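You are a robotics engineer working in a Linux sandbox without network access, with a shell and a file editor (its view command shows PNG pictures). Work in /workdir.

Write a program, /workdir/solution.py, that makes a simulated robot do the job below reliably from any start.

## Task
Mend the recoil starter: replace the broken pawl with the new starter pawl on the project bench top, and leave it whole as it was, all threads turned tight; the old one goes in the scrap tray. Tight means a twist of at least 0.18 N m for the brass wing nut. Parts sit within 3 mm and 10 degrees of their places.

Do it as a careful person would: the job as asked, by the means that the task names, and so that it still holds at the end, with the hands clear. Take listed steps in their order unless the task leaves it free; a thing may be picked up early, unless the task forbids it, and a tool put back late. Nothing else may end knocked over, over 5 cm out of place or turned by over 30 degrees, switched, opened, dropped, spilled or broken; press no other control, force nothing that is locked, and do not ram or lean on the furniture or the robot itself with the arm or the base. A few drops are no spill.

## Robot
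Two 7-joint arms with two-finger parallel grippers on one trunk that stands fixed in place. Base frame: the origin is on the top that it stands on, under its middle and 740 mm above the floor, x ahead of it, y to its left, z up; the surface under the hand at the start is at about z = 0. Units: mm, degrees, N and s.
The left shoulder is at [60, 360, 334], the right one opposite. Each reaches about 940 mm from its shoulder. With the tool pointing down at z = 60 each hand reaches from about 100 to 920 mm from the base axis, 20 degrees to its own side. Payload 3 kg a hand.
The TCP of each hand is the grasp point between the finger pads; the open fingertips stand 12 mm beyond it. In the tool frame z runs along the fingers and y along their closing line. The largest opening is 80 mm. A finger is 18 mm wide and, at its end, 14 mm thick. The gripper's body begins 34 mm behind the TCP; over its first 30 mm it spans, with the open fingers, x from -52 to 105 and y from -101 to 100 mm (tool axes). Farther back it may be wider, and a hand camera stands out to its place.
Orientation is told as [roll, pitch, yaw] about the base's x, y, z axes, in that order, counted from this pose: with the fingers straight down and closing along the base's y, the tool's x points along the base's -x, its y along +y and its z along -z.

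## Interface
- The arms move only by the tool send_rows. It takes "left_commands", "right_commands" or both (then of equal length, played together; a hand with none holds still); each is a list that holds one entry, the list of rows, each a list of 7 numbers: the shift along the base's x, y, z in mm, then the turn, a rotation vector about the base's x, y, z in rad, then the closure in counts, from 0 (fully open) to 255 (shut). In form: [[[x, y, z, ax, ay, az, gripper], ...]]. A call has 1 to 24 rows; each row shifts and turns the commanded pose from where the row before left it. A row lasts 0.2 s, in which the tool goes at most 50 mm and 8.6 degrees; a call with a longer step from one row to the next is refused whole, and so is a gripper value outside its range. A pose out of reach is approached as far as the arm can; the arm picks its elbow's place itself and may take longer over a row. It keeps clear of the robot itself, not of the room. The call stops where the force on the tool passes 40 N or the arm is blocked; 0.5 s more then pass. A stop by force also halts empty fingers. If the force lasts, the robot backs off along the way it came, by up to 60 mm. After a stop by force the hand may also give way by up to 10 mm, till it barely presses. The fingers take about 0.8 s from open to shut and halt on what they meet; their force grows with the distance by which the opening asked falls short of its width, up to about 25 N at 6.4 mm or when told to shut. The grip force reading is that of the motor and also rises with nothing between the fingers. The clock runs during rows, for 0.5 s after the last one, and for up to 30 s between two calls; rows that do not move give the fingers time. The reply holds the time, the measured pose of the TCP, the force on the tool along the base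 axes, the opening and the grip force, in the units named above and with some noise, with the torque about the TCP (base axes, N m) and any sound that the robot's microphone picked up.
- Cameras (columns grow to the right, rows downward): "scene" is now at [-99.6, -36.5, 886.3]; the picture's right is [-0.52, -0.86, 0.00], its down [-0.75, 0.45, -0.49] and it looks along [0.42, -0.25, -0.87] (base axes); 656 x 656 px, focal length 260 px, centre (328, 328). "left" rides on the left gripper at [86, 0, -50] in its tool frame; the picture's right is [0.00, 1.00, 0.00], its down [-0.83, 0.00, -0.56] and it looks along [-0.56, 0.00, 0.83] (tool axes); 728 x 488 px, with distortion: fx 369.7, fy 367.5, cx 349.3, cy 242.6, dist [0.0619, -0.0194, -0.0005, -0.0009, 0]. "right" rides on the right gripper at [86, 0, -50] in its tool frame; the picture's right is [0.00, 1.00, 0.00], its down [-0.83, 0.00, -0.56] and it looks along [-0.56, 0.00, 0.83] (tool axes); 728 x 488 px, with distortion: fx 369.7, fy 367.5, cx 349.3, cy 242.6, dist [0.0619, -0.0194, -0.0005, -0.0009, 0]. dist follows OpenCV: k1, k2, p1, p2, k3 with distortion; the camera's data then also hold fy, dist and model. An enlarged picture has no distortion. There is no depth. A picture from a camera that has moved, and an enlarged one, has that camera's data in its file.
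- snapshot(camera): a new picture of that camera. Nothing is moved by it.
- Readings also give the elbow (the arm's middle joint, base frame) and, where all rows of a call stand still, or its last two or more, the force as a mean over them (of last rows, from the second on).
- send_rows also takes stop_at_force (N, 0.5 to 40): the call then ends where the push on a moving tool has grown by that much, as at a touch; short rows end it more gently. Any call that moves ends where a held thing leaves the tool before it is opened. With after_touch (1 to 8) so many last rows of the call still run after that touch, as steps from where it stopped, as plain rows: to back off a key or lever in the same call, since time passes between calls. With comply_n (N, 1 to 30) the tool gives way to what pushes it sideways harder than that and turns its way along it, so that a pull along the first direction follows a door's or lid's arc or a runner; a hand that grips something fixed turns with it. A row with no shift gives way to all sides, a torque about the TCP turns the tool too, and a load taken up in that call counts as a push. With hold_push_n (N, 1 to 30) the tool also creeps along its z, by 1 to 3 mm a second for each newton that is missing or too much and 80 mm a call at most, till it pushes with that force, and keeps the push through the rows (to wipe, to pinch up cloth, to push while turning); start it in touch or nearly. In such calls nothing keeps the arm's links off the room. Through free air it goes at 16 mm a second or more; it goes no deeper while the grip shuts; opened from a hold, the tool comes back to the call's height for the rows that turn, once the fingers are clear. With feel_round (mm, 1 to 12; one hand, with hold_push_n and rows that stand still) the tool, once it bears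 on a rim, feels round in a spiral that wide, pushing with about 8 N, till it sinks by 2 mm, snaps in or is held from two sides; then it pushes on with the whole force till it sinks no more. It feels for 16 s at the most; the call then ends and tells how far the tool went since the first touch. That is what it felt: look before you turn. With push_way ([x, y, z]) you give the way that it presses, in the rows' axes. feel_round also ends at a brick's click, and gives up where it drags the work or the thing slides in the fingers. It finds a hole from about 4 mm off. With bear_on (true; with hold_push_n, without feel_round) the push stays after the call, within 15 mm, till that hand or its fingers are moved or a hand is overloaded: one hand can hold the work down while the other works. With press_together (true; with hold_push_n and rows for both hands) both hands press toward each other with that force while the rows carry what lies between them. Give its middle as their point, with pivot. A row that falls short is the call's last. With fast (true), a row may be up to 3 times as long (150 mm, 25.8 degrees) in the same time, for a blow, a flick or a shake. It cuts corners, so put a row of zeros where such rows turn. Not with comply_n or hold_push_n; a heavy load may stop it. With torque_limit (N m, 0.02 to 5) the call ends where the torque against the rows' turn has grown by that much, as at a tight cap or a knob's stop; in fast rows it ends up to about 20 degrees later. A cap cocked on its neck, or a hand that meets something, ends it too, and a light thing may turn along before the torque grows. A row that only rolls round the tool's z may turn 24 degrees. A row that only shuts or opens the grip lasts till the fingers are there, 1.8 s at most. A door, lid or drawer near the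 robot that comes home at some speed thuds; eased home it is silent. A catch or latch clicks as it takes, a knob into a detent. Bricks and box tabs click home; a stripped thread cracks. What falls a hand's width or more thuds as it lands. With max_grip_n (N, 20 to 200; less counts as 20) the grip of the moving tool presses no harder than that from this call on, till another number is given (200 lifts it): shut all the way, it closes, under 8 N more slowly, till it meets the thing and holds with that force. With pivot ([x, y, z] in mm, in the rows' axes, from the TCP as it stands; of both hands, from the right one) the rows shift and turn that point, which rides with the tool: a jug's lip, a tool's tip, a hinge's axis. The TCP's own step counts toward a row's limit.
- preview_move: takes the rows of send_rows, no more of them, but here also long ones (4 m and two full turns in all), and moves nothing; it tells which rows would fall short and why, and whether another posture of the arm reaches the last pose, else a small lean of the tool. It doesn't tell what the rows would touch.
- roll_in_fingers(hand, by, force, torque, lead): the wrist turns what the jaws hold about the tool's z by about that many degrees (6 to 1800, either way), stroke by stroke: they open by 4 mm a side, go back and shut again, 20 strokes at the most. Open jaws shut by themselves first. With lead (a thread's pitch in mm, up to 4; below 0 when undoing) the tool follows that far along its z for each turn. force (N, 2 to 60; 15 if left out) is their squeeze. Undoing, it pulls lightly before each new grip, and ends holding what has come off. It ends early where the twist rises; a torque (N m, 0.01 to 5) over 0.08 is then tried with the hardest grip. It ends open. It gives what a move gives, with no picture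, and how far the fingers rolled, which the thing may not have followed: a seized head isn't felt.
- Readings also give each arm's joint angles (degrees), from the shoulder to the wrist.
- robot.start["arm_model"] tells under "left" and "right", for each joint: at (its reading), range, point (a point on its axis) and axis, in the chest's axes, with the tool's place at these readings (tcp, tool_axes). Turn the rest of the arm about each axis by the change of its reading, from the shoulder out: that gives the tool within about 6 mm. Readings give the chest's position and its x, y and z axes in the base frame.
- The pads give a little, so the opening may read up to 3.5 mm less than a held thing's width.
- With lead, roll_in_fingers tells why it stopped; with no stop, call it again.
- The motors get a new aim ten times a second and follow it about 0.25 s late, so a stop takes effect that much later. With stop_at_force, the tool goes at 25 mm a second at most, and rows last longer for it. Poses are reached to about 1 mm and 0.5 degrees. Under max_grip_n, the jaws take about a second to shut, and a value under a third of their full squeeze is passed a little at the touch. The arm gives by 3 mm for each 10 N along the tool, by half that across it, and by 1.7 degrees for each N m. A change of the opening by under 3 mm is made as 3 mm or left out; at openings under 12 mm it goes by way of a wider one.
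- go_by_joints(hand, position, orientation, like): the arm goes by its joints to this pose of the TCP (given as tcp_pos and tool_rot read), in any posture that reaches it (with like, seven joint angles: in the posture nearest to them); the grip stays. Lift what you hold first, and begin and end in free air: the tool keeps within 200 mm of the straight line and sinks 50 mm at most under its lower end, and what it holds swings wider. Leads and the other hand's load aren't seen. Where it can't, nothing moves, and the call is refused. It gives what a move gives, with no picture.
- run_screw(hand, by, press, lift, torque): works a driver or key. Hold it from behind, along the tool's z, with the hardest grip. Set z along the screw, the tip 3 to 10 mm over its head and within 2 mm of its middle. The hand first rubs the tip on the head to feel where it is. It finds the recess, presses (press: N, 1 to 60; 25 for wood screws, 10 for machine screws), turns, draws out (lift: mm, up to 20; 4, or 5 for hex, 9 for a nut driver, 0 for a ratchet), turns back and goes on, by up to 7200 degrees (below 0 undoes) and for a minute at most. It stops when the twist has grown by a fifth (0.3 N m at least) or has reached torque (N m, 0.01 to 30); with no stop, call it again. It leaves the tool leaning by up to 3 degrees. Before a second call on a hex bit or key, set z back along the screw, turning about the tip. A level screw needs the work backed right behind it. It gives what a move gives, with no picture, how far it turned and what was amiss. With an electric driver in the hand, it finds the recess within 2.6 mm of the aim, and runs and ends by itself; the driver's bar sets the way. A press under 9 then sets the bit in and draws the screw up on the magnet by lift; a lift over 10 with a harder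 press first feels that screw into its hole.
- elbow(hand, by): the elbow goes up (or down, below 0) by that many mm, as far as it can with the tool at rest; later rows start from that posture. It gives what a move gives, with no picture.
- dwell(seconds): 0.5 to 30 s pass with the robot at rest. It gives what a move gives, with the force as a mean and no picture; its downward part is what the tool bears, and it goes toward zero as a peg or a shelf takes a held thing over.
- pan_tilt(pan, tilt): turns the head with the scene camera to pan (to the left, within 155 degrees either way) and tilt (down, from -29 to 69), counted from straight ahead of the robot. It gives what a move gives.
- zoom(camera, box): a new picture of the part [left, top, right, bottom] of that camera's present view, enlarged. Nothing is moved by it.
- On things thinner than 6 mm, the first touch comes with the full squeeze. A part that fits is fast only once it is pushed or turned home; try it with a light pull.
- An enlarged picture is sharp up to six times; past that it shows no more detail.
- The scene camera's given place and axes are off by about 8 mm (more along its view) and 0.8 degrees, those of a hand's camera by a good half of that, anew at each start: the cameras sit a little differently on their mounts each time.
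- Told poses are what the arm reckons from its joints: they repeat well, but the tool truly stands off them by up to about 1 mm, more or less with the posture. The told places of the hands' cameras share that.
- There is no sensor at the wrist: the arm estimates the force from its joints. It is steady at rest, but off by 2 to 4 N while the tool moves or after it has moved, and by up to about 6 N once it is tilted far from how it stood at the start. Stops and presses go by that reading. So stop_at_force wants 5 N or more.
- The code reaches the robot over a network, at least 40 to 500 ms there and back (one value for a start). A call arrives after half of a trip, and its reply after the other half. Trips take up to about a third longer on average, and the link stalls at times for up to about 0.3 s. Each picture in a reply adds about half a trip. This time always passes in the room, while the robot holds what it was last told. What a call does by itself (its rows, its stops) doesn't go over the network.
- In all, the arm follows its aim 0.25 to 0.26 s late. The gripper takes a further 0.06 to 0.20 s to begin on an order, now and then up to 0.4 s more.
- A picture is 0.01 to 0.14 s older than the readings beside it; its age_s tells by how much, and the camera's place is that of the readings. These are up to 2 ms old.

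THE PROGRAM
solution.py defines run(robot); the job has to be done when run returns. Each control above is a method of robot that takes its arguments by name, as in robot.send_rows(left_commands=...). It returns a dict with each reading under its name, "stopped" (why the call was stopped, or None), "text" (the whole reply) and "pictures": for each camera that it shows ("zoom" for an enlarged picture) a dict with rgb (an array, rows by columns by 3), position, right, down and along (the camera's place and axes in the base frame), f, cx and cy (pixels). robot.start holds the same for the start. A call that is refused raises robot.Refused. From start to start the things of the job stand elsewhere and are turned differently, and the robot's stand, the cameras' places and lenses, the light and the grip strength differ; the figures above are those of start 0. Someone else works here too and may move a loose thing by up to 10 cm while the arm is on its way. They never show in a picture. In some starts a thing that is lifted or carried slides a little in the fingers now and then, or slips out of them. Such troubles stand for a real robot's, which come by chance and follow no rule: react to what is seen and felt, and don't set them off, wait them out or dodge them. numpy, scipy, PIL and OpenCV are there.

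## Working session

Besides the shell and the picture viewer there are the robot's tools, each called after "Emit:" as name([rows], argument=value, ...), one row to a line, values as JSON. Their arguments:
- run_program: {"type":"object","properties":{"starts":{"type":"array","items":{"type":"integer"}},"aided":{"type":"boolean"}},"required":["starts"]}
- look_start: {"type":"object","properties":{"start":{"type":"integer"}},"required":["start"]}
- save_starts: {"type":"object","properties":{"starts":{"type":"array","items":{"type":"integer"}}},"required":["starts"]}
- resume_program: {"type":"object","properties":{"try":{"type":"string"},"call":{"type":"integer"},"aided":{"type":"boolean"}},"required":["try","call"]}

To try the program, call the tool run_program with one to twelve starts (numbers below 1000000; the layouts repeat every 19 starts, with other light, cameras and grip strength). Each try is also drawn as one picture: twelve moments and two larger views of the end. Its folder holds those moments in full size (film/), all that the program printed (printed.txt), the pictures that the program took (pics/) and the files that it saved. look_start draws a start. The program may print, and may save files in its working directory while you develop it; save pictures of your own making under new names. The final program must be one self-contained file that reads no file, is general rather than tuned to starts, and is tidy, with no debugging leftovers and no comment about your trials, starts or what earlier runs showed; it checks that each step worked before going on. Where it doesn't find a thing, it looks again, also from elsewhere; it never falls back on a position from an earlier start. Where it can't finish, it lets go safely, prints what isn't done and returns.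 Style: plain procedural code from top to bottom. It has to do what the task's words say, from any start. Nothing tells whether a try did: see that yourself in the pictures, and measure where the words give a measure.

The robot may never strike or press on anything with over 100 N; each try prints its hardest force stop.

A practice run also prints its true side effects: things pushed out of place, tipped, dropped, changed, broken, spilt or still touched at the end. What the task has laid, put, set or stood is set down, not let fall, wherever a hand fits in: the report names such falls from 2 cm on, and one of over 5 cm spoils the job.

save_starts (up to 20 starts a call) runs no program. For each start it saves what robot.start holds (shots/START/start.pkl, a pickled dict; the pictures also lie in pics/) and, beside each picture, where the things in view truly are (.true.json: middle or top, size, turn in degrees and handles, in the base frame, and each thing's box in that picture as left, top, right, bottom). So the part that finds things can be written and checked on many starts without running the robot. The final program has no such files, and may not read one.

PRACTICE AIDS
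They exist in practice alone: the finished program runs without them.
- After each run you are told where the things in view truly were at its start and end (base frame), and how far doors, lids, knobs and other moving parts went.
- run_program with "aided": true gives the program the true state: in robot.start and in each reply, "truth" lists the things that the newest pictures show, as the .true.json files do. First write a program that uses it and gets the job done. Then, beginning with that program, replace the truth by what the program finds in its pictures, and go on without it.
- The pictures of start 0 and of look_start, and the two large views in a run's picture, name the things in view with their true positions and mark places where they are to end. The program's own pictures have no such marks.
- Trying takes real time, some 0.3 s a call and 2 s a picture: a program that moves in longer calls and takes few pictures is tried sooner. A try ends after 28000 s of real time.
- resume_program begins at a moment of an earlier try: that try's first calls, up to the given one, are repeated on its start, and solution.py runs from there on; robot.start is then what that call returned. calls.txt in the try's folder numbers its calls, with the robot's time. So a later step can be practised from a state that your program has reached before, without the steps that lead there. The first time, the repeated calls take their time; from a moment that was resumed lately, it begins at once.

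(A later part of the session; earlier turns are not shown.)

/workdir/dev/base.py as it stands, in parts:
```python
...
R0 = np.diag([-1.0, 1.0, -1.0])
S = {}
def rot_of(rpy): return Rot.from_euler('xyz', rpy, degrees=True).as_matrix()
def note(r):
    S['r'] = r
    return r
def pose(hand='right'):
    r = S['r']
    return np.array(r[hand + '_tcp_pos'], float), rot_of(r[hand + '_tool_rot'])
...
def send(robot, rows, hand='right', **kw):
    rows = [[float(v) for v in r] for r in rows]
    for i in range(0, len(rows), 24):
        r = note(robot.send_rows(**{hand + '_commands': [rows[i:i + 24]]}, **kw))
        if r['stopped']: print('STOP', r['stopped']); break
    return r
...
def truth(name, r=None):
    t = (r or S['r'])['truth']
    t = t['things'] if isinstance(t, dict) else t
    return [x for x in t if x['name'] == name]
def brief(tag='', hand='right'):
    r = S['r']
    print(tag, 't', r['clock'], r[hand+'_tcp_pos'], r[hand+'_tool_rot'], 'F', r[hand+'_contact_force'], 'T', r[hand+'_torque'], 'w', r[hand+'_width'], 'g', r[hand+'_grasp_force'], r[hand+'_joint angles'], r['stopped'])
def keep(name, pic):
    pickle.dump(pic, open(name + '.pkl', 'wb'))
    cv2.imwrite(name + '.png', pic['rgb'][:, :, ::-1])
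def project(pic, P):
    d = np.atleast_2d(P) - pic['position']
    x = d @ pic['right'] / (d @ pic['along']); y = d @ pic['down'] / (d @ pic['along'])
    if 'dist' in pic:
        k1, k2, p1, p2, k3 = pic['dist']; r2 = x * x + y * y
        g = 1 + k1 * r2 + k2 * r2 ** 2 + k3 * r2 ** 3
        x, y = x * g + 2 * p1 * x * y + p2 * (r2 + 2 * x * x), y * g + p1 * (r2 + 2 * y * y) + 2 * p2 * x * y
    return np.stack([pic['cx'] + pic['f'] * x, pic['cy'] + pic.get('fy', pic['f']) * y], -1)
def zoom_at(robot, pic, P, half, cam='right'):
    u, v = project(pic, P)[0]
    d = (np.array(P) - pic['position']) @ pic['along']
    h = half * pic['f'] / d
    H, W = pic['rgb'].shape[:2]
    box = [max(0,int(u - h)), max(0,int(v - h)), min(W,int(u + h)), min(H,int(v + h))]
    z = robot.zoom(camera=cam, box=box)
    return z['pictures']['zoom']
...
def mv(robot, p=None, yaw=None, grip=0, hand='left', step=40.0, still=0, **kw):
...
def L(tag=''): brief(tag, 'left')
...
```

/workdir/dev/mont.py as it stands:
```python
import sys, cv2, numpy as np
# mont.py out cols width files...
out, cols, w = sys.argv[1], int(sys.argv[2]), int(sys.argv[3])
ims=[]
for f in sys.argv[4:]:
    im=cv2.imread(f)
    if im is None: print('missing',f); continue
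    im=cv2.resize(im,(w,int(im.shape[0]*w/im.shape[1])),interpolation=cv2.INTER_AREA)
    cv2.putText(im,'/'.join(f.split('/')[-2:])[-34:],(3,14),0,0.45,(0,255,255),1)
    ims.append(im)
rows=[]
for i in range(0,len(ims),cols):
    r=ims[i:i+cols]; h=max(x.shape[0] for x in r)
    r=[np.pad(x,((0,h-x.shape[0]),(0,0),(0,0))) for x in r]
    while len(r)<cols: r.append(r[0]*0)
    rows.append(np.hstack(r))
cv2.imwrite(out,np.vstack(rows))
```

```bash
cd /workdir; grep -E "^( t|down|open|shut|lift|     )" runs/005_start4/printed.txt | head -32 | cut -c1-170; cd runs/005_start4; python3 ../../dev/mont.py ../../pics/a.png 2 728 in0z.png in2z.png bp0z.png bp1z.png; python3 ../../dev/mont.py ../../pics/b.png 3 560 nd1z.png nd2z.png pl2z.png pl3z.png pd1z.png pd2.png
```

```text
 t 204.7 [279.3, -19.8, 125.4] [0.0, -0.2, -90.1] F [0.1, 0.1, -1.2] T [0.12, -0.16, 0.13] w 16.7 g 27.5 [48.9, 4.9, 10.8, 149.4, -1.9, 25.6, -28.8] None
 t 206.3 [280.4, -20.5, 28.2] [-0.1, -0.1, -90.0] F [0.0, -1.2, -1.8] T [0.14, 0.01, 0.08] w 16.7 g 26.9 [54.0, 22.3, 4.3, 146.5, -7.8, 11.4, -24.4] None
down t 209.0 [280.4, -20.7, 18.1] [-0.1, 0.0, -90.1] F [0.9, -0.4, -0.9] T [0.13, -0.09, 0.18] w 16.7 g 27.3 [54.4, 24.2, 3.8, 145.8, -8.3, 10.2, -24.0] stopped in row 9 
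     brass wing nut [([280.0, -21.0, 9.0], 89.0, 0)]
open t 212.1 [280.5, -20.7, 18.0] [-0.1, 0.0, -90.0] F [0.9, -0.4, -0.8] T [0.11, -0.1, 0.17] w 46.0 g 0.1 [54.4, 24.2, 3.8, 145.8, -8.3, 10.1, -24.0] None
     brass wing nut [([280.0, -21.0, 9.0], 89.0, 0)]
 t 213.4 [279.9, -20.1, 59.6] [-0.1, -0.1, -90.0] F [-0.3, -1.5, -1.0] T [0.26, -0.02, -0.06] w 46.0 g 0.2 [52.1, 16.5, 6.6, 147.9, -6.5, 15.7, -25.4] None
     brass wing nut [([280.0, -21.0, 9.0], 89.0, 0)]
 t 218.5 [279.9, -19.7, 59.8] [0.3, 0.1, 179.8] F [0.5, -1.6, -0.5] T [0.21, -0.09, 0.11] w 46.0 g 0.1 [31.1, 18.4, 24.0, 147.2, -25.5, 17.1, -101.8] None
 t 224.5 [280.4, -20.1, 130.7] [0.0, 0.2, -41.6] F [-1.7, 1.5, -0.6] T [0.01, -0.22, 0.03] w 79.8 g 0.0 [48.4, 4.2, 11.2, 149.0, -1.7, 27.0, 19.5] None
 t 226.4 [367.7, -178.1, 129.9] [-0.2, 0.3, -42.3] F [0.6, -0.2, -2.2] T [0.12, -0.07, -0.14] w 79.8 g 0.0 [52.5, 28.0, 8.0, 111.6, -5.4, 40.9, 21.4] None
 t 229.1 [367.7, -178.1, 89.6] [-0.2, -0.5, -41.8] F [-1.4, 0.6, -0.2] T [-0.16, -0.05, 0.19] w 79.8 g 0.1 [53.2, 32.3, 7.2, 111.8, -6.6, 35.7, 22.8] None
 t 231.0 [368.1, -178.1, 75.7] [0.3, 0.1, -41.8] F [0.6, 1.3, -0.5] T [-0.08, 0.05, 0.13] w 79.8 g 0.0 [53.4, 34.2, 6.9, 111.0, -7.0, 35.4, 23.0] None
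shut t 234.5 [368.1, -178.2, 75.9] [0.2, 0.1, -42.2] F [1.1, 1.4, -0.4] T [-0.13, 0.15, 0.15] w 57.8 g 26.4 [53.4, 34.2, 6.9, 111.0, -7.1, 35.4, 22.7] None
     guide plate [([368.0, -178.0, 68.0], -42.0, 0)]
lift t 240.3 [368.5, -178.1, 109.7] [0.2, 0.1, -42.2] F [0.1, 1.3, -2.2] T [-0.1, -0.1, -0.06] w 57.8 g 26.5 [52.8, 30.3, 7.6, 111.5, -6.4, 38.8, 22.3] None
     guide plate [([368.0, -178.0, 102.0], -42.0, 0)]
     recoil starter [([385.0, -192.0, 44.0], -42.0, 0)]
 t 244.2 [199.6, 40.7, 115.4] [0.1, -0.1, -89.8] F [0.5, -0.3, -0.9] T [0.06, 0.01, -0.04] w 57.8 g 27.1 [47.1, -5.6, 20.8, 165.6, 5.6, 19.7, -27.2] None
 t 245.7 [200.1, 40.3, 25.0] [0.0, 0.0, -90.1] F [-0.1, -1.1, -1.7] T [0.39, -0.01, 0.19] w 57.8 g 26.7 [55.7, 16.9, 3.9, 160.9, -27.2, 2.6, -3.5] None
down t 248.6 [200.1, 40.5, 13.8] [0.1, 0.1, -90.1] F [0.1, 0.2, -1.6] T [-0.09, -0.15, 0.15] w 57.8 g 26.6 [59.0, 19.5, 0.5, 160.0, -28.4, 0.6, -2.3] stopped in row 9 (le
     guide plate [([200.0, 41.0, 6.0], -90.0, 0)]
open t 251.6 [199.7, 39.6, 13.9] [0.1, 0.1, -90.1] F [0.2, 0.4, -1.1] T [-0.06, -0.19, 0.11] w 79.4 g 0.0 [59.1, 19.6, 0.5, 159.9, -28.3, 0.6, -2.2] None
     guide plate [([199.0, 40.0, 6.0], -90.0, 0)]
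 t 253.0 [200.6, 40.5, 60.6] [0.1, 0.0, -90.2] F [0.4, 1.2, -1.8] T [0.08, 0.2, -0.06] w 79.4 g 0.1 [44.1, 8.4, 17.6, 163.6, -17.7, 8.7, -11.2] None
     guide plate [([199.0, 40.0, 6.0], -90.0, 0)]
 t 255.9 [199.5, 39.4, 129.7] [-0.4, -0.1, -89.6] F [-0.4, -0.3, -1.2] T [0.1, -0.05, -0.02] w 79.4 g 0.0 [40.8, -9.1, 28.5, 165.1, 12.0, 23.4, -31.6] None
 t 259.1 [368.7, -177.5, 114.3] [0.2, 0.4, -42.3] F [-0.7, 1.1, -0.1] T [-0.22, -0.01, 0.09] w 79.4 g 0.1 [43.1, 30.9, 17.8, 111.2, -14.1, 40.4, 27.1] None
 t 262.7 [368.4, -178.5, 114.8] [-0.1, -0.1, -87.0] F [1.4, 0.7, -0.3] T [0.06, 0.06, 0.14] w 79.4 g 0.0 [35.4, 32.6, 25.9, 111.0, -20.8, 41.0, -13.4] None
 t 266.3 [366.9, -178.1, 115.3] [0.2, 0.1, -132.2] F [-0.8, 1.4, -0.6] T [-0.1, -0.09, -0.02] w 79.4 g 0.0 [28.2, 34.7, 33.8, 110.8, -28.1, 42.7, -53.8] None
 t 269.9 [368.7, -177.8, 115.3] [0.0, -0.1, -176.9] F [-0.6, -0.4, -0.6] T [-0.02, -0.29, 0.19] w 79.4 g 0.0 [21.2, 38.2, 41.5, 109.9, -35.0, 45.4, -94.6] None
 t 274.8 [363.5, -181.3, 118.8] [-0.1, 0.3, 137.4] F [0.1, 1.0, -1.4] T [-0.03, 0.07, 0.03] w 79.4 g 0.0 [19.6, 39.0, 44.1, 109.8, -37.6, 46.4, -138.1] stopped in row 6 (
```

View /workdir/pics/a.png

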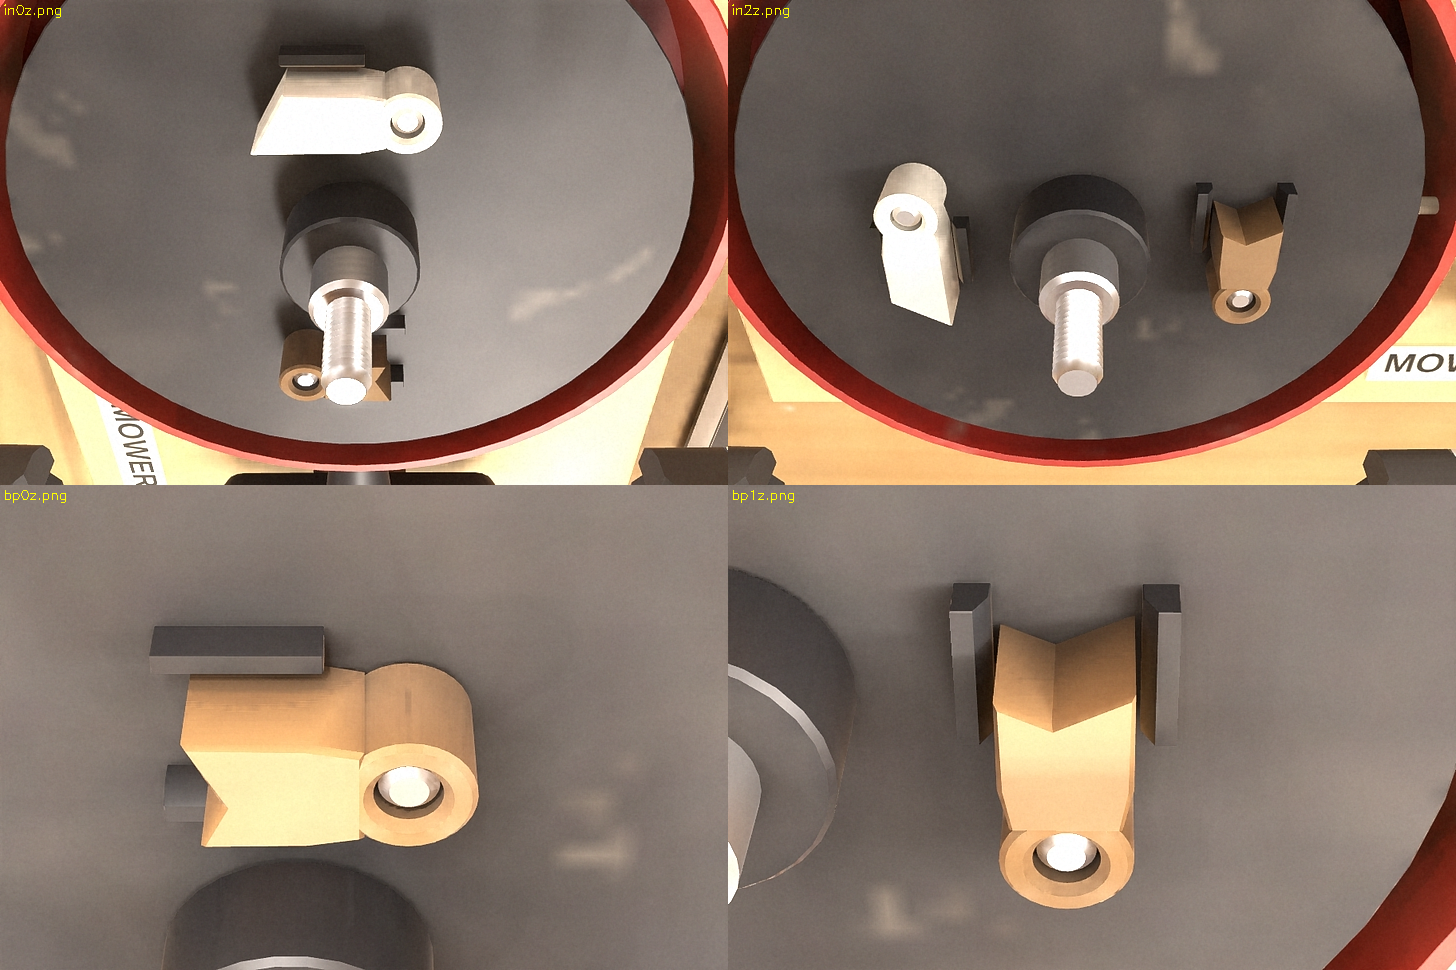

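View /workdir/pics/b.png

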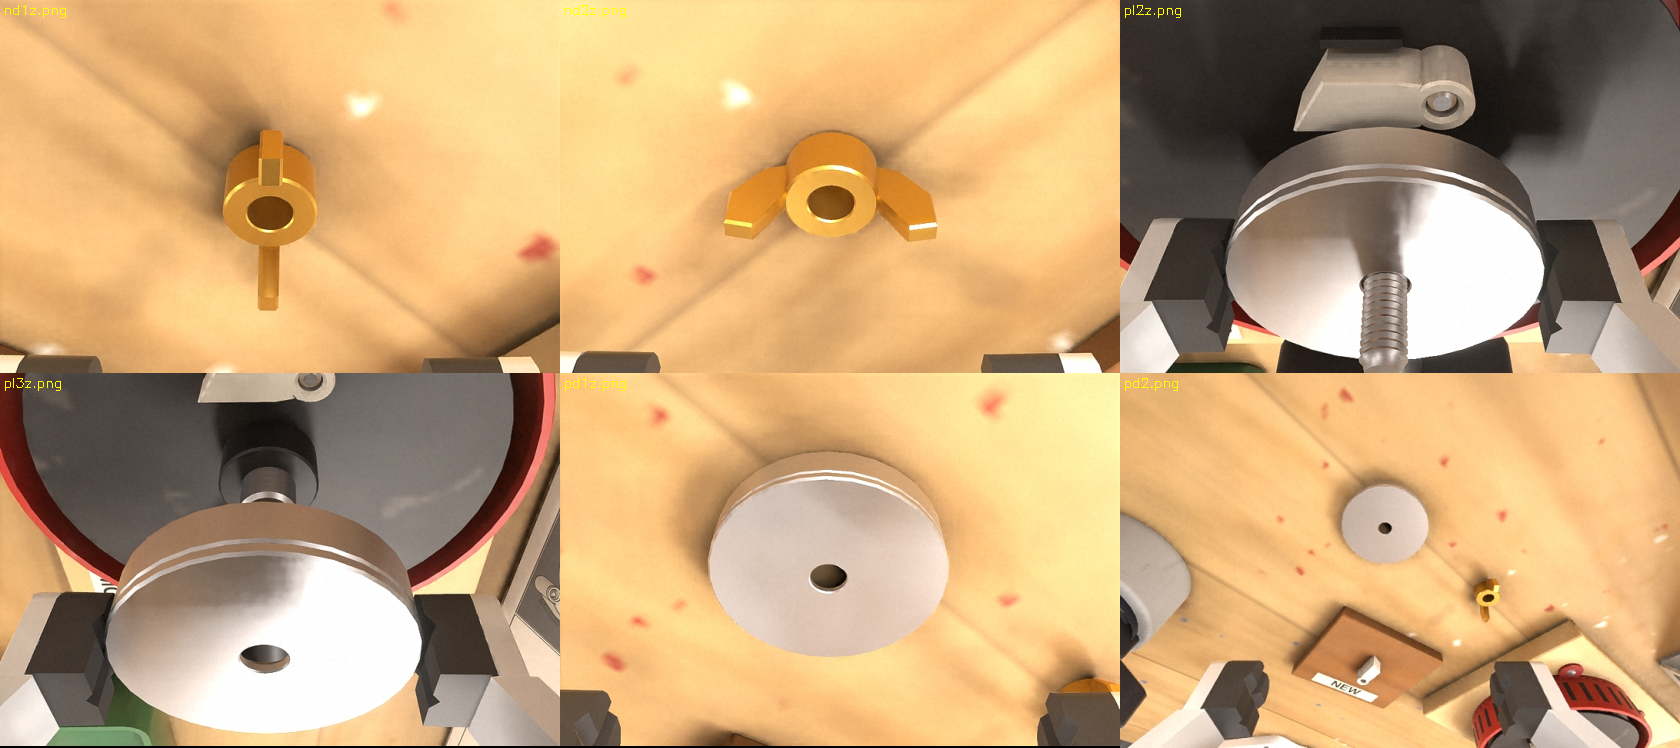

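```bash
cd /workdir; cat > dev/cal4.py <<'EOF'
import sys; sys.path.insert(0,'dev')
from base import *
from scipy.optimize import least_squares
def load(f): return pickle.load(open(f+'.pkl','rb'))
def norm(pic,uv):
    K=np.array([[pic['f'],0,pic['cx']],[0,pic.get('fy',pic['f']),pic['cy']],[0,0,1]])
    return cv2.undistortPoints(np.array(uv,float).reshape(-1,1,2),K,np.array(pic.get('dist',np.zeros(5)),float)).reshape(-1,2)
def frame(pic,c):
    A=np.stack([pic['right'],pic['down'],pic['along']],1)
    return pic['position']+A@c[:3], A@Rot.from_rotvec(c[3:]).as_matrix()
def rays(pic,uv,c):
    o,A=frame(pic,c); n=norm(pic,uv); d=np.c_[n,np.ones(len(n))]@A.T
    return o,d
def onz(pic,uv,c,z):
    o,d=rays(pic,uv,c); return o+d*((z-o[2])/d[:,2])[:,None]
def tri(obs,c):
    M=np.zeros((3,3)); b=np.zeros(3); L=[]
    for pic,uv in obs:
        o,d=rays(pic,[uv],c); d=d[0]/np.linalg.norm(d[0]); Q=np.eye(3)-np.outer(d,d); M+=Q; b+=Q@o; L.append((Q,o))
    P=np.linalg.solve(M,b); return P,[round(float(np.linalg.norm(Q@(P-o))),2) for Q,o in L]
def rect(pic,c,z,cen,yaw,half,sc):
    g=np.arange(-half,half,sc); U,V=np.meshgrid(g,-g); a=np.radians(yaw)
    P=np.stack([cen[0]+U*np.cos(a)-V*np.sin(a),cen[1]+U*np.sin(a)+V*np.cos(a),z+0*U],-1).reshape(-1,3)
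    o,A=frame(pic,c); q=dict(pic,position=o,right=A[:,0],down=A[:,1],along=A[:,2])
    uv=project(q,P).reshape(*U.shape,2).astype(np.float32)
    return cv2.remap(pic['rgb'],uv[...,0],uv[...,1],cv2.INTER_LINEAR)
if __name__=='__main__':
    names=['runs/005_start4/'+n for n in ['nd1','nd2','pd1','pd2','nd0']]+['runs/003_start4/'+n for n in ['np0','np1','lf']]
    pics=[load(n) for n in names]; c=np.zeros(6)
    sift=cv2.SIFT_create(contrastThreshold=0.008)
    feats=[]
    for p in pics:
        im=rect(p,c,0,(250,-40),0,200,0.4); g=cv2.cvtColor(im,cv2.COLOR_RGB2GRAY)
        k,d=sift.detectAndCompute(g,cv2.erode((g>0).astype(np.uint8),np.ones((15,15))))
        P=np.array([[250-200+q.pt[0]*0.4,-40+200-q.pt[1]*0.4,0] for q in k])
        feats.append((P,project(p,P),d))
    pairs=[]
    for i in range(len(pics)):
        for j in range(i):
            m=cv2.BFMatcher().knnMatch(feats[i][2],feats[j][2],k=2)
            m=[a for a,b in m if a.distance<0.75*b.distance and np.linalg.norm(feats[i][0][a.queryIdx]-feats[j][0][a.trainIdx])<15]
            if len(m)>2: pairs.append((i,j,feats[i][1][[a.queryIdx for a in m]],feats[j][1][[a.trainIdx for a in m]])); print(i,j,len(m))
    def res(c): return np.concatenate([(onz(pics[i],a,c,0)-onz(pics[j],b,c,0))[:,:2].ravel() for i,j,a,b in pairs])
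    s=least_squares(res,c,loss='soft_l1',f_scale=1.0,x_scale=[1,1,1,.01,.01,.01])
    s=least_squares(res,s.x,loss='cauchy',f_scale=0.3,x_scale=[1,1,1,.01,.01,.01])
    print(s.x[:3],np.degrees(s.x[3:]),np.median(abs(s.fun)),(abs(s.fun)<0.5).mean())
    np.save('dev/c4.npy',s.x)
EOF
python3 dev/cal4.py
```

```text
1 0 19
2 0 13
2 1 8
3 0 52
3 1 28
3 2 35
4 0 15
4 2 5
4 3 12
5 0 4
5 1 7
5 2 3
5 3 43
6 1 34
6 2 3
6 3 4
6 5 7
7 0 12
7 1 14
7 2 13
7 3 29
7 4 5
7 5 9
7 6 4
[ 3.37800784 -3.20584645 -0.57596933] [-0.19130563  0.04631985 -0.11151815] 0.6700274014028302 0.42592592592592593
```

```bash
cd /workdir; cat > dev/r1.py <<'EOF'
import sys; sys.path.insert(0,'dev')
from cal4 import *
c=np.load('dev/c4.npy')
def grid(im,half,sc,stepmm=10):
    im=im.copy()
    for v in np.arange(-half,half+1,stepmm):
        k=int(round((v+half)/sc)); im[:,min(k,im.shape[1]-1)]=im[:,min(k,im.shape[1]-1)]//2+np.array([0,100,0],np.uint8); im[min(k,im.shape[0]-1)]=im[min(k,im.shape[0]-1)]//2+np.array([0,100,0],np.uint8)
    return im
if __name__=='__main__':
    T=[grid(rect(load('runs/005_start4/'+n),c,60,(368,-177.5),-42,50,0.2),50,0.2) for n in ['in0z','in1z','in2z','in3z','in4z','bp1z']]
    cv2.imwrite('pics/a.png',np.vstack([np.hstack(T[:3]),np.hstack(T[3:])])[:,:,::-1])
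EOF
python3 dev/r1.py
```

```text
(no output)
```

View /workdir/pics/a.png

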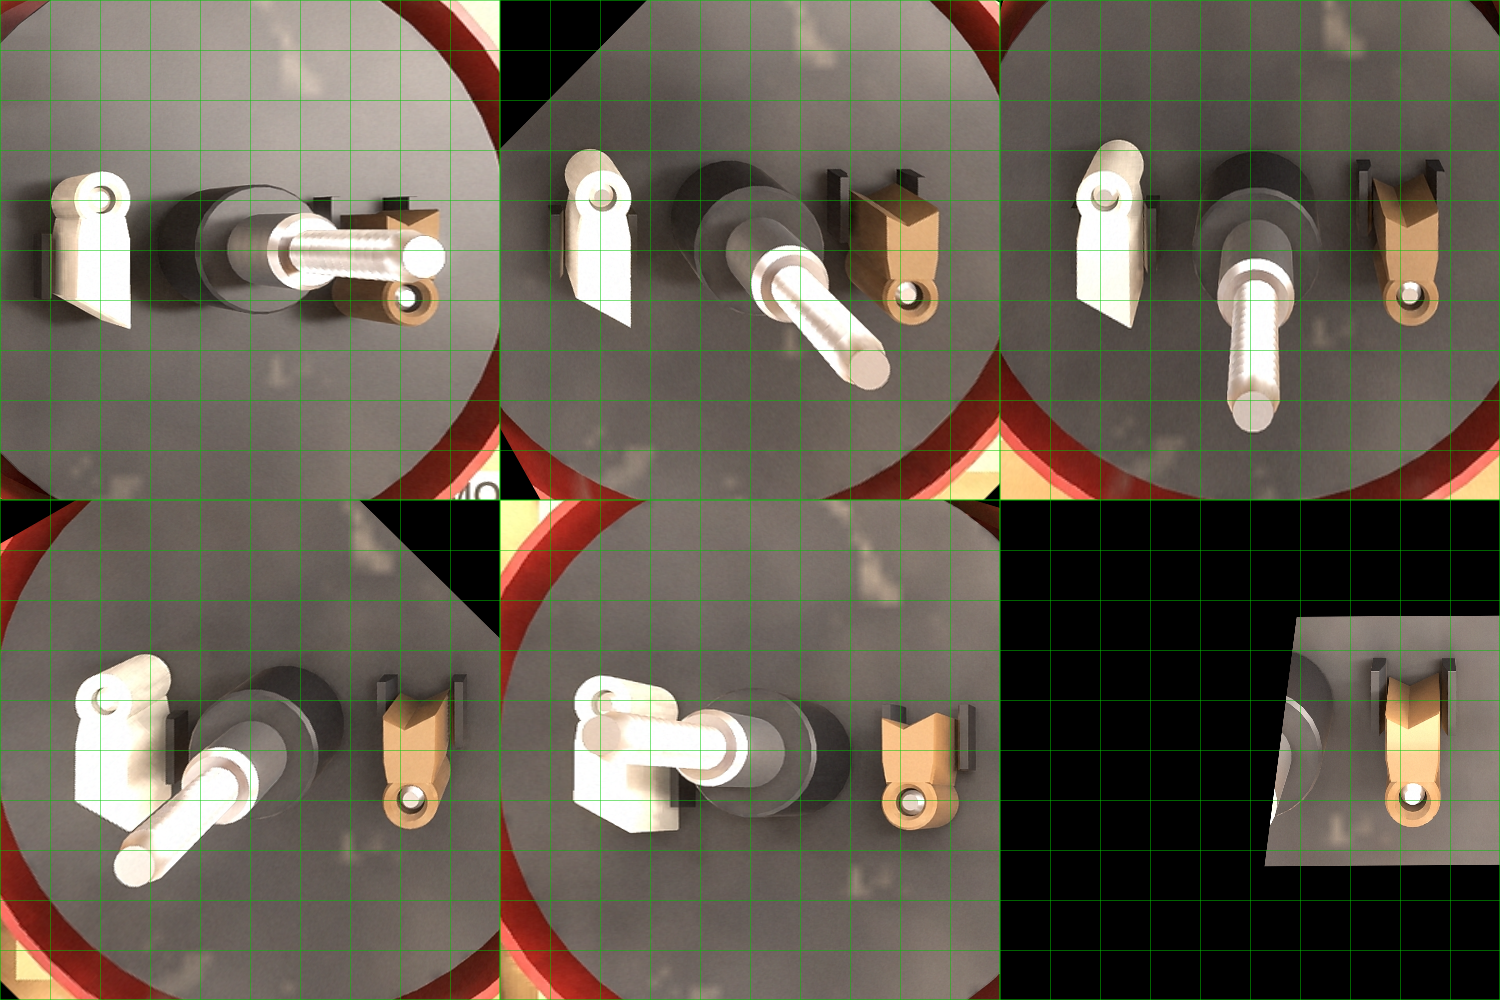

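```bash
cd /workdir; cat > dev/r2.py <<'EOF'
import sys; sys.path.insert(0,'dev')
from cal4 import *
from r1 import grid
c=np.load('dev/c4.npy')
def side(pic,cen,yaw,half,sc,z0):
    g=np.arange(-half,half,sc); U,V=np.meshgrid(g,-g); a=np.radians(yaw)
    P=np.stack([cen[0]+U*np.cos(a),cen[1]+U*np.sin(a),z0+V],-1).reshape(-1,3)
    o,A=frame(pic,c); q=dict(pic,position=o,right=A[:,0],down=A[:,1],along=A[:,2])
    uv=project(q,P).reshape(*U.shape,2).astype(np.float32)
    return cv2.remap(pic['rgb'],uv[...,0],uv[...,1],cv2.INTER_LINEAR)
T=[grid(rect(load('runs/003_start4/np0z'),c,23,(185,-107),-35,20,0.08),20,0.08,5),
   grid(rect(load('runs/003_start4/np1z'),c,23,(185,-107),-35,20,0.08),20,0.08,5),
   grid(rect(load('runs/005_start4/bp1z'),c,60,(389,-201),-42,20,0.08),20,0.08,5),
   grid(rect(load('runs/005_start4/nd2z'),c,11,(280,-21),89,20,0.08),20,0.08,5),
   grid(side(load('runs/005_start4/nd2z'),(281.8,-21),89,20,0.08,10),20,0.08,5),
   grid(rect(load('runs/005_start4/nd1z'),c,18,(280,-21),89,20,0.08),20,0.08,5)]
cv2.imwrite('pics/a.png',np.vstack([np.hstack(T[:3]),np.hstack(T[3:])])[:,:,::-1])
EOF
python3 dev/r2.py
```

```text
(no output)
```

View /workdir/pics/a.png

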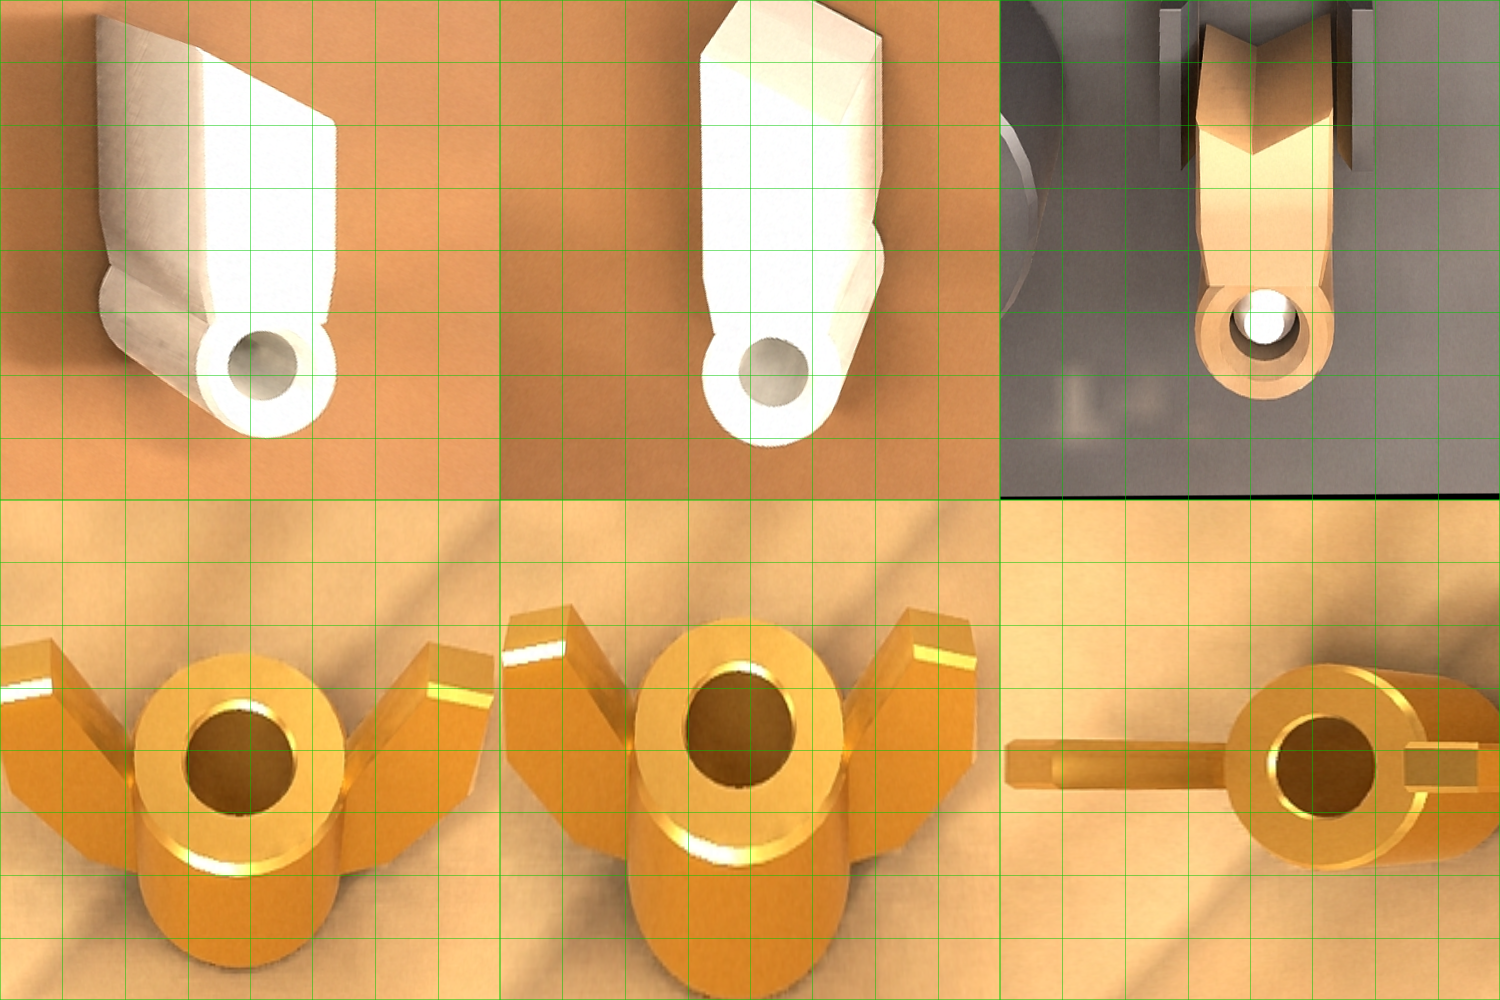

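```bash
cd /workdir; cat > dev/r3.py <<'EOF'
import sys; sys.path.insert(0,'dev')
from cal4 import *
from r1 import grid
np.set_printoptions(precision=4,suppress=True,linewidth=200)
for s in range(19):
    d=pickle.load(open(f'shots/{s}/start.pkl','rb'))
    for h in ['left']:
        p=d['pictures'][h]; R=rot_of(d[h+'_tool_rot'])@R0
        print(s,h,R.T@(p['position']-d[h+'_tcp_pos']),R.T@p['along'],p['f'],p['fy'],p['cx'],p['cy'],p['dist'],p['rgb'].shape, d[h+'_width'], d['pictures']['scene']['f'], d['pictures']['right']['f'])
c=np.load('dev/c4.npy')
a=np.arctan2(0.562,0.827)
def intool(pic): return dict(pic,position=np.array([86,0,-50.]),right=np.array([0,1.,0]),down=np.array([-np.cos(a),0,-np.sin(a)]),along=np.array([-np.sin(a),0,np.cos(a)]))
def face(pic,x,yc,half,sc):
    g=np.arange(-half,half,sc); U,V=np.meshgrid(g,-g)
    P=np.stack([x+0*U,yc+U,V],-1).reshape(-1,3); pic=intool(pic)
    o,A=frame(pic,c); q=dict(pic,position=o,right=A[:,0],down=A[:,1],along=A[:,2])
    uv=project(q,P).reshape(*U.shape,2).astype(np.float32)
    return cv2.remap(pic['rgb'],uv[...,0],uv[...,1],cv2.INTER_LINEAR)
T=[grid(face(load(n),9,y,20,0.08),20,0.08,5) for n,y in [('runs/003_start4/shutz',0),('runs/003_start4/n0z',-25),('runs/003_start4/n0z',25),('runs/003_start4/n2z',0),('runs/003_start4/lf',-45),('runs/003_start4/lf',45)]]
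cv2.imwrite('pics/a.png',np.vstack([np.hstack(T[:3]),np.hstack(T[3:])])[:,:,::-1])
EOF
python3 dev/r3.py
```

```text
0 left [ 86.   -0.8 -49.9] [-0.5626 -0.001   0.8267] 369.7 367.5 349.3 242.6 [ 0.0619 -0.0194 -0.0005 -0.0009  0.    ] (488, 728, 3) 80.0 260.3 369.7
1 left [ 86.6   0.2 -50.3] [-0.5625  0.0005  0.8269] 369.7 367.5 349.3 242.6 [ 0.0619 -0.0194 -0.0005 -0.0009  0.    ] (488, 728, 3) 80.0 334.2 369.7
2 left [ 86.1  -0.9 -50. ] [-0.5639  0.0003  0.8259] 369.7 367.5 349.3 242.6 [ 0.0619 -0.0194 -0.0005 -0.0009  0.    ] (488, 728, 3) 80.0 278.7 369.7
3 left [ 86.2  -0.6 -50.3] [-0.5634 -0.0009  0.8262] 369.7 367.5 349.3 242.6 [ 0.0619 -0.0194 -0.0005 -0.0009  0.    ] (488, 728, 3) 80.0 270.2 369.7
4 left [ 85.7  -0.1 -50. ] [-0.5627 -0.001   0.8267] 369.7 367.5 349.3 242.6 [ 0.0619 -0.0194 -0.0005 -0.0009  0.    ] (488, 728, 3) 80.2 306.1 369.7
5 left [ 85.387   -0.6737 -49.749 ] [-0.5642  0.0015  0.8256] 369.7 367.5 349.3 242.6 [ 0.0619 -0.0194 -0.0005 -0.0009  0.    ] (488, 728, 3) 80.0 296.0 369.7
6 left [ 86.2133   0.5494 -50.3505] [-0.5629  0.0005  0.8266] 369.7 367.5 349.3 242.6 [ 0.0619 -0.0194 -0.0005 -0.0009  0.    ] (488, 728, 3) 79.9 305.6 369.7
7 left [ 86.5   0.6 -50.1] [-0.562   0.0003  0.8271] 369.7 367.5 349.3 242.6 [ 0.0619 -0.0194 -0.0005 -0.0009  0.    ] (488, 728, 3) 79.9 291.0 369.7
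8 left [ 85.4  -0.3 -50. ] [-0.5616  0.0001  0.8274] 369.7 367.5 349.3 242.6 [ 0.0619 -0.0194 -0.0005 -0.0009  0.    ] (488, 728, 3) 80.0 248.3 369.7
9 left [ 86.6  -0.4 -50. ] [-0.5626 -0.0008  0.8268] 369.7 367.5 349.3 242.6 [ 0.0619 -0.0194 -0.0005 -0.0009  0.    ] (488, 728, 3) 80.0 329.7 369.7
10 left [ 85.9  -0.1 -50.3] [-0.5623  0.0002  0.827 ] 369.7 367.5 349.3 242.6 [ 0.0619 -0.0194 -0.0005 -0.0009  0.    ] (488, 728, 3) 80.0 276.2 369.7
11 left [ 86.1      0.4124 -50.2008] [-0.5622  0.0012  0.8269] 369.7 367.5 349.3 242.6 [ 0.0619 -0.0194 -0.0005 -0.0009  0.    ] (488, 728, 3) 80.1 262.4 369.7
12 left [ 85.5128  -0.4    -50.0493] [-0.563  -0.0019  0.8265] 369.7 367.5 349.3 242.6 [ 0.0619 -0.0194 -0.0005 -0.0009  0.    ] (488, 728, 3) 80.0 271.1 369.7
13 left [ 86.7   0.1 -50. ] [-0.5623 -0.0003  0.827 ] 369.7 367.5 349.3 242.6 [ 0.0619 -0.0194 -0.0005 -0.0009  0.    ] (488, 728, 3) 80.0 253.7 369.7
14 left [ 85.5   0.4 -50.1] [-0.5615  0.0004  0.8274] 369.7 367.5 349.3 242.6 [ 0.0619 -0.0194 -0.0005 -0.0009  0.    ] (488, 728, 3) 80.0 330.9 369.7
15 left [ 85.4   0.1 -49.8] [-0.5612 -0.0001  0.8277] 369.7 367.5 349.3 242.6 [ 0.0619 -0.0194 -0.0005 -0.0009  0.    ] (488, 728, 3) 80.0 301.8 369.7
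16 left [ 87.    0.5 -49.8] [-0.5615  0.0011  0.8275] 369.7 367.5 349.3 242.6 [ 0.0619 -0.0194 -0.0005 -0.0009  0.    ] (488, 728, 3) 80.0 262.6 369.7
17 left [ 85.7   0.4 -50. ] [-0.5622  0.0013  0.8269] 369.7 367.5 349.3 242.6 [ 0.0619 -0.0194 -0.0005 -0.0009  0.    ] (488, 728, 3) 80.0 270.6 369.7
18 left [ 86.6   0.5 -49.9] [-0.5628  0.0006  0.8266] 369.7 367.5 349.3 242.6 [ 0.0619 -0.0194 -0.0005 -0.0009  0.    ] (488, 728, 3) 79.9 246.0 369.7
```

View /workdir/pics/a.png

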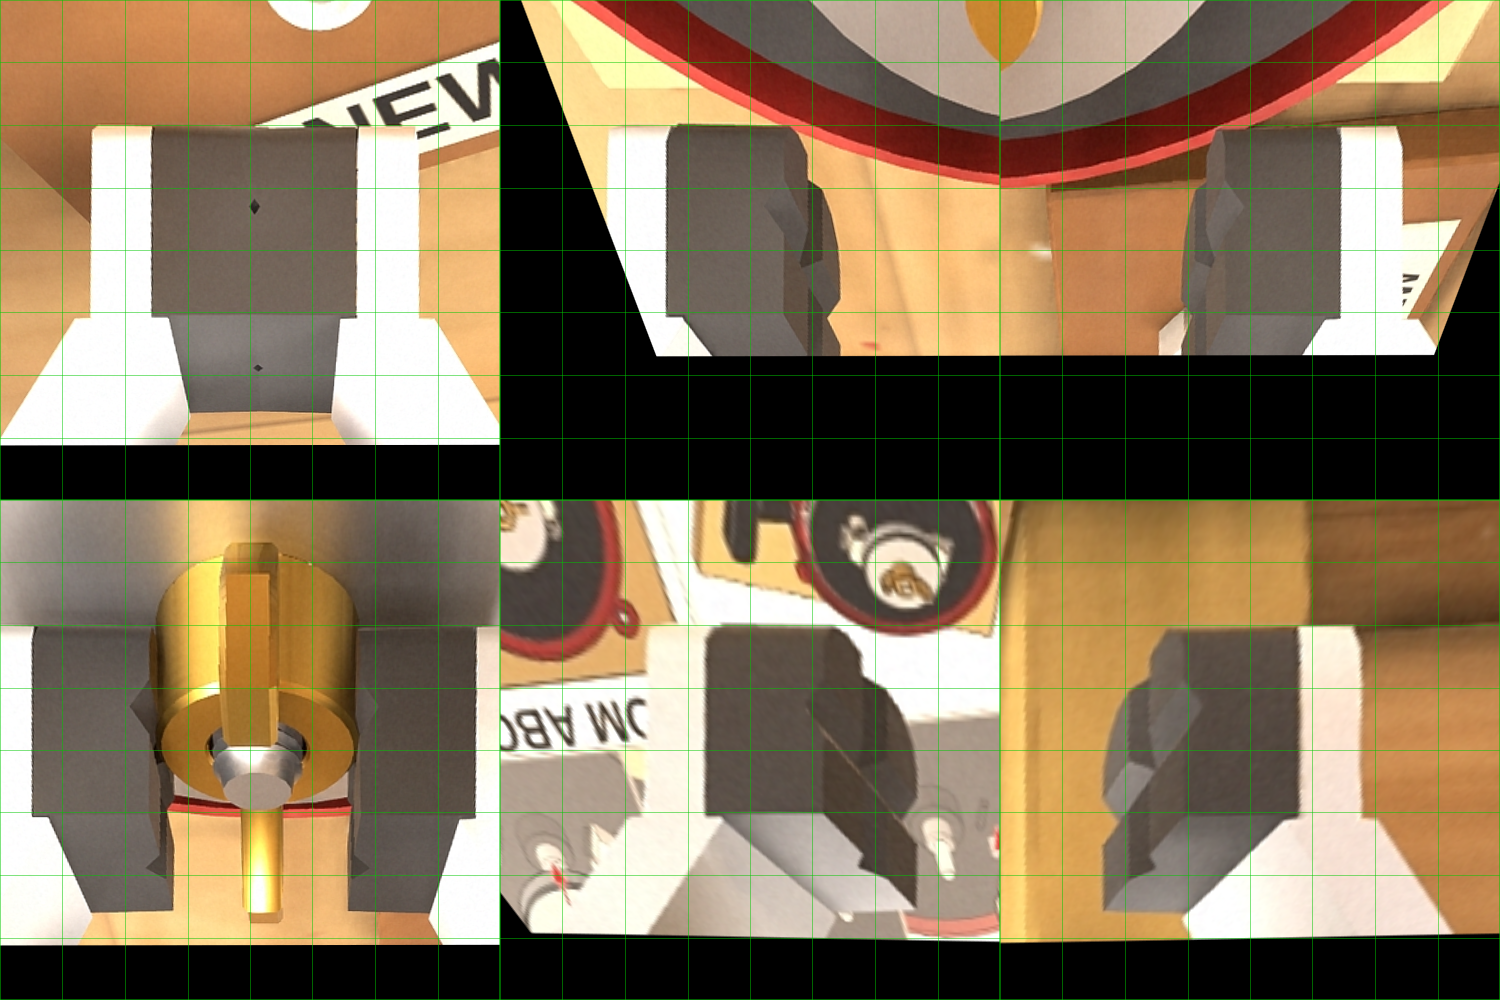

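```bash
cd /workdir; cat > dev/e5.py <<'EOF'
def both(robot, name, P, half, cam='left'):
    r = send(robot, [[0,0,0,0,0,0,0]], cam)
    pic = robot.snapshot(camera=cam)['pictures'][cam]
    R = rot_of(r[cam+'_tool_rot']) @ R0
    print(name, r[cam+'_tcp_pos'], r[cam+'_tool_rot'], np.round(R.T @ (pic['position'] - r[cam+'_tcp_pos']), 2), np.round(R.T @ pic['along'], 4), r[cam+'_joint angles'], r[cam+'_elbow'])
    ex = dict(tcp=r[cam+'_tcp_pos'], rot=r[cam+'_tool_rot'], width=r[cam+'_width'], truth=r['truth'])
    keep(name, dict(pic, **ex))
    if P is not None: keep(name + 'z', dict(zoom_at(robot, pic, P, half, cam), **ex))
def run(robot):
    note(robot.start)
    st = robot.start
    gp = np.array(truth('guide plate', st)[0]['centre']); yaw = truth('guide plate', st)[0]['yaw']
    pic = st['pictures']['scene']
    mv(robot, [430, -620, 350], 0, hand='right'); brief()
    keep('sc', dict(zoom_at(robot, pic, [340,-250,0], 330, 'scene'), truth=st['truth']))
    z = pose('left')[0][2]
    mv(robot, [350, -120, z], 0); L()
    mv(robot, [gp[0], gp[1], 200], yaw); L()
    both(robot, 'v0', gp, 60)
    for i, (y, z) in enumerate([(15, 125), (-75, 125), (-165, 125), (-165, 170), (-75, 110)]):
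        mv(robot, [gp[0], gp[1], z], y); L()
        both(robot, 'v%d' % (i+1), gp, 45)
    mv(robot, [280, -20, 130], -60); L()
    both(robot, 'f', None, 0)
    z = robot.zoom(camera='left', box=[100, 330, 600, 488]); keep('fz', z['pictures']['zoom'])
    mv(robot, [250, 0, 300], -60); L()
    mv(robot, [230, 180, 500], -45); L(); print(S['r']['left_elbow'])
    mv(robot, [450, -400, 250], 20, hand='right'); brief()
    mv(robot, [390, -220, 200], 40, hand='right'); brief()
    mv(robot, [280, -20, 150], 50, hand='right'); brief()
    mv(robot, [280, -20, 30], 50, hand='right'); brief()
    mv(robot, [280, -20, 120], 50, hand='right'); brief()
    both(robot, 'rf', None, 0, 'right')
    mv(robot, [390, -220, 150], 30, hand='right'); brief()
    tr_ = truth('scrap tray', st)[0]['centre']
    mv(robot, [tr_[0], tr_[1], 150], 0, hand='right'); brief()
    both(robot, 'tray', None, 0, 'right')
EOF
cat dev/base.py dev/e5.py > solution.py
```

```text
(no output)
```

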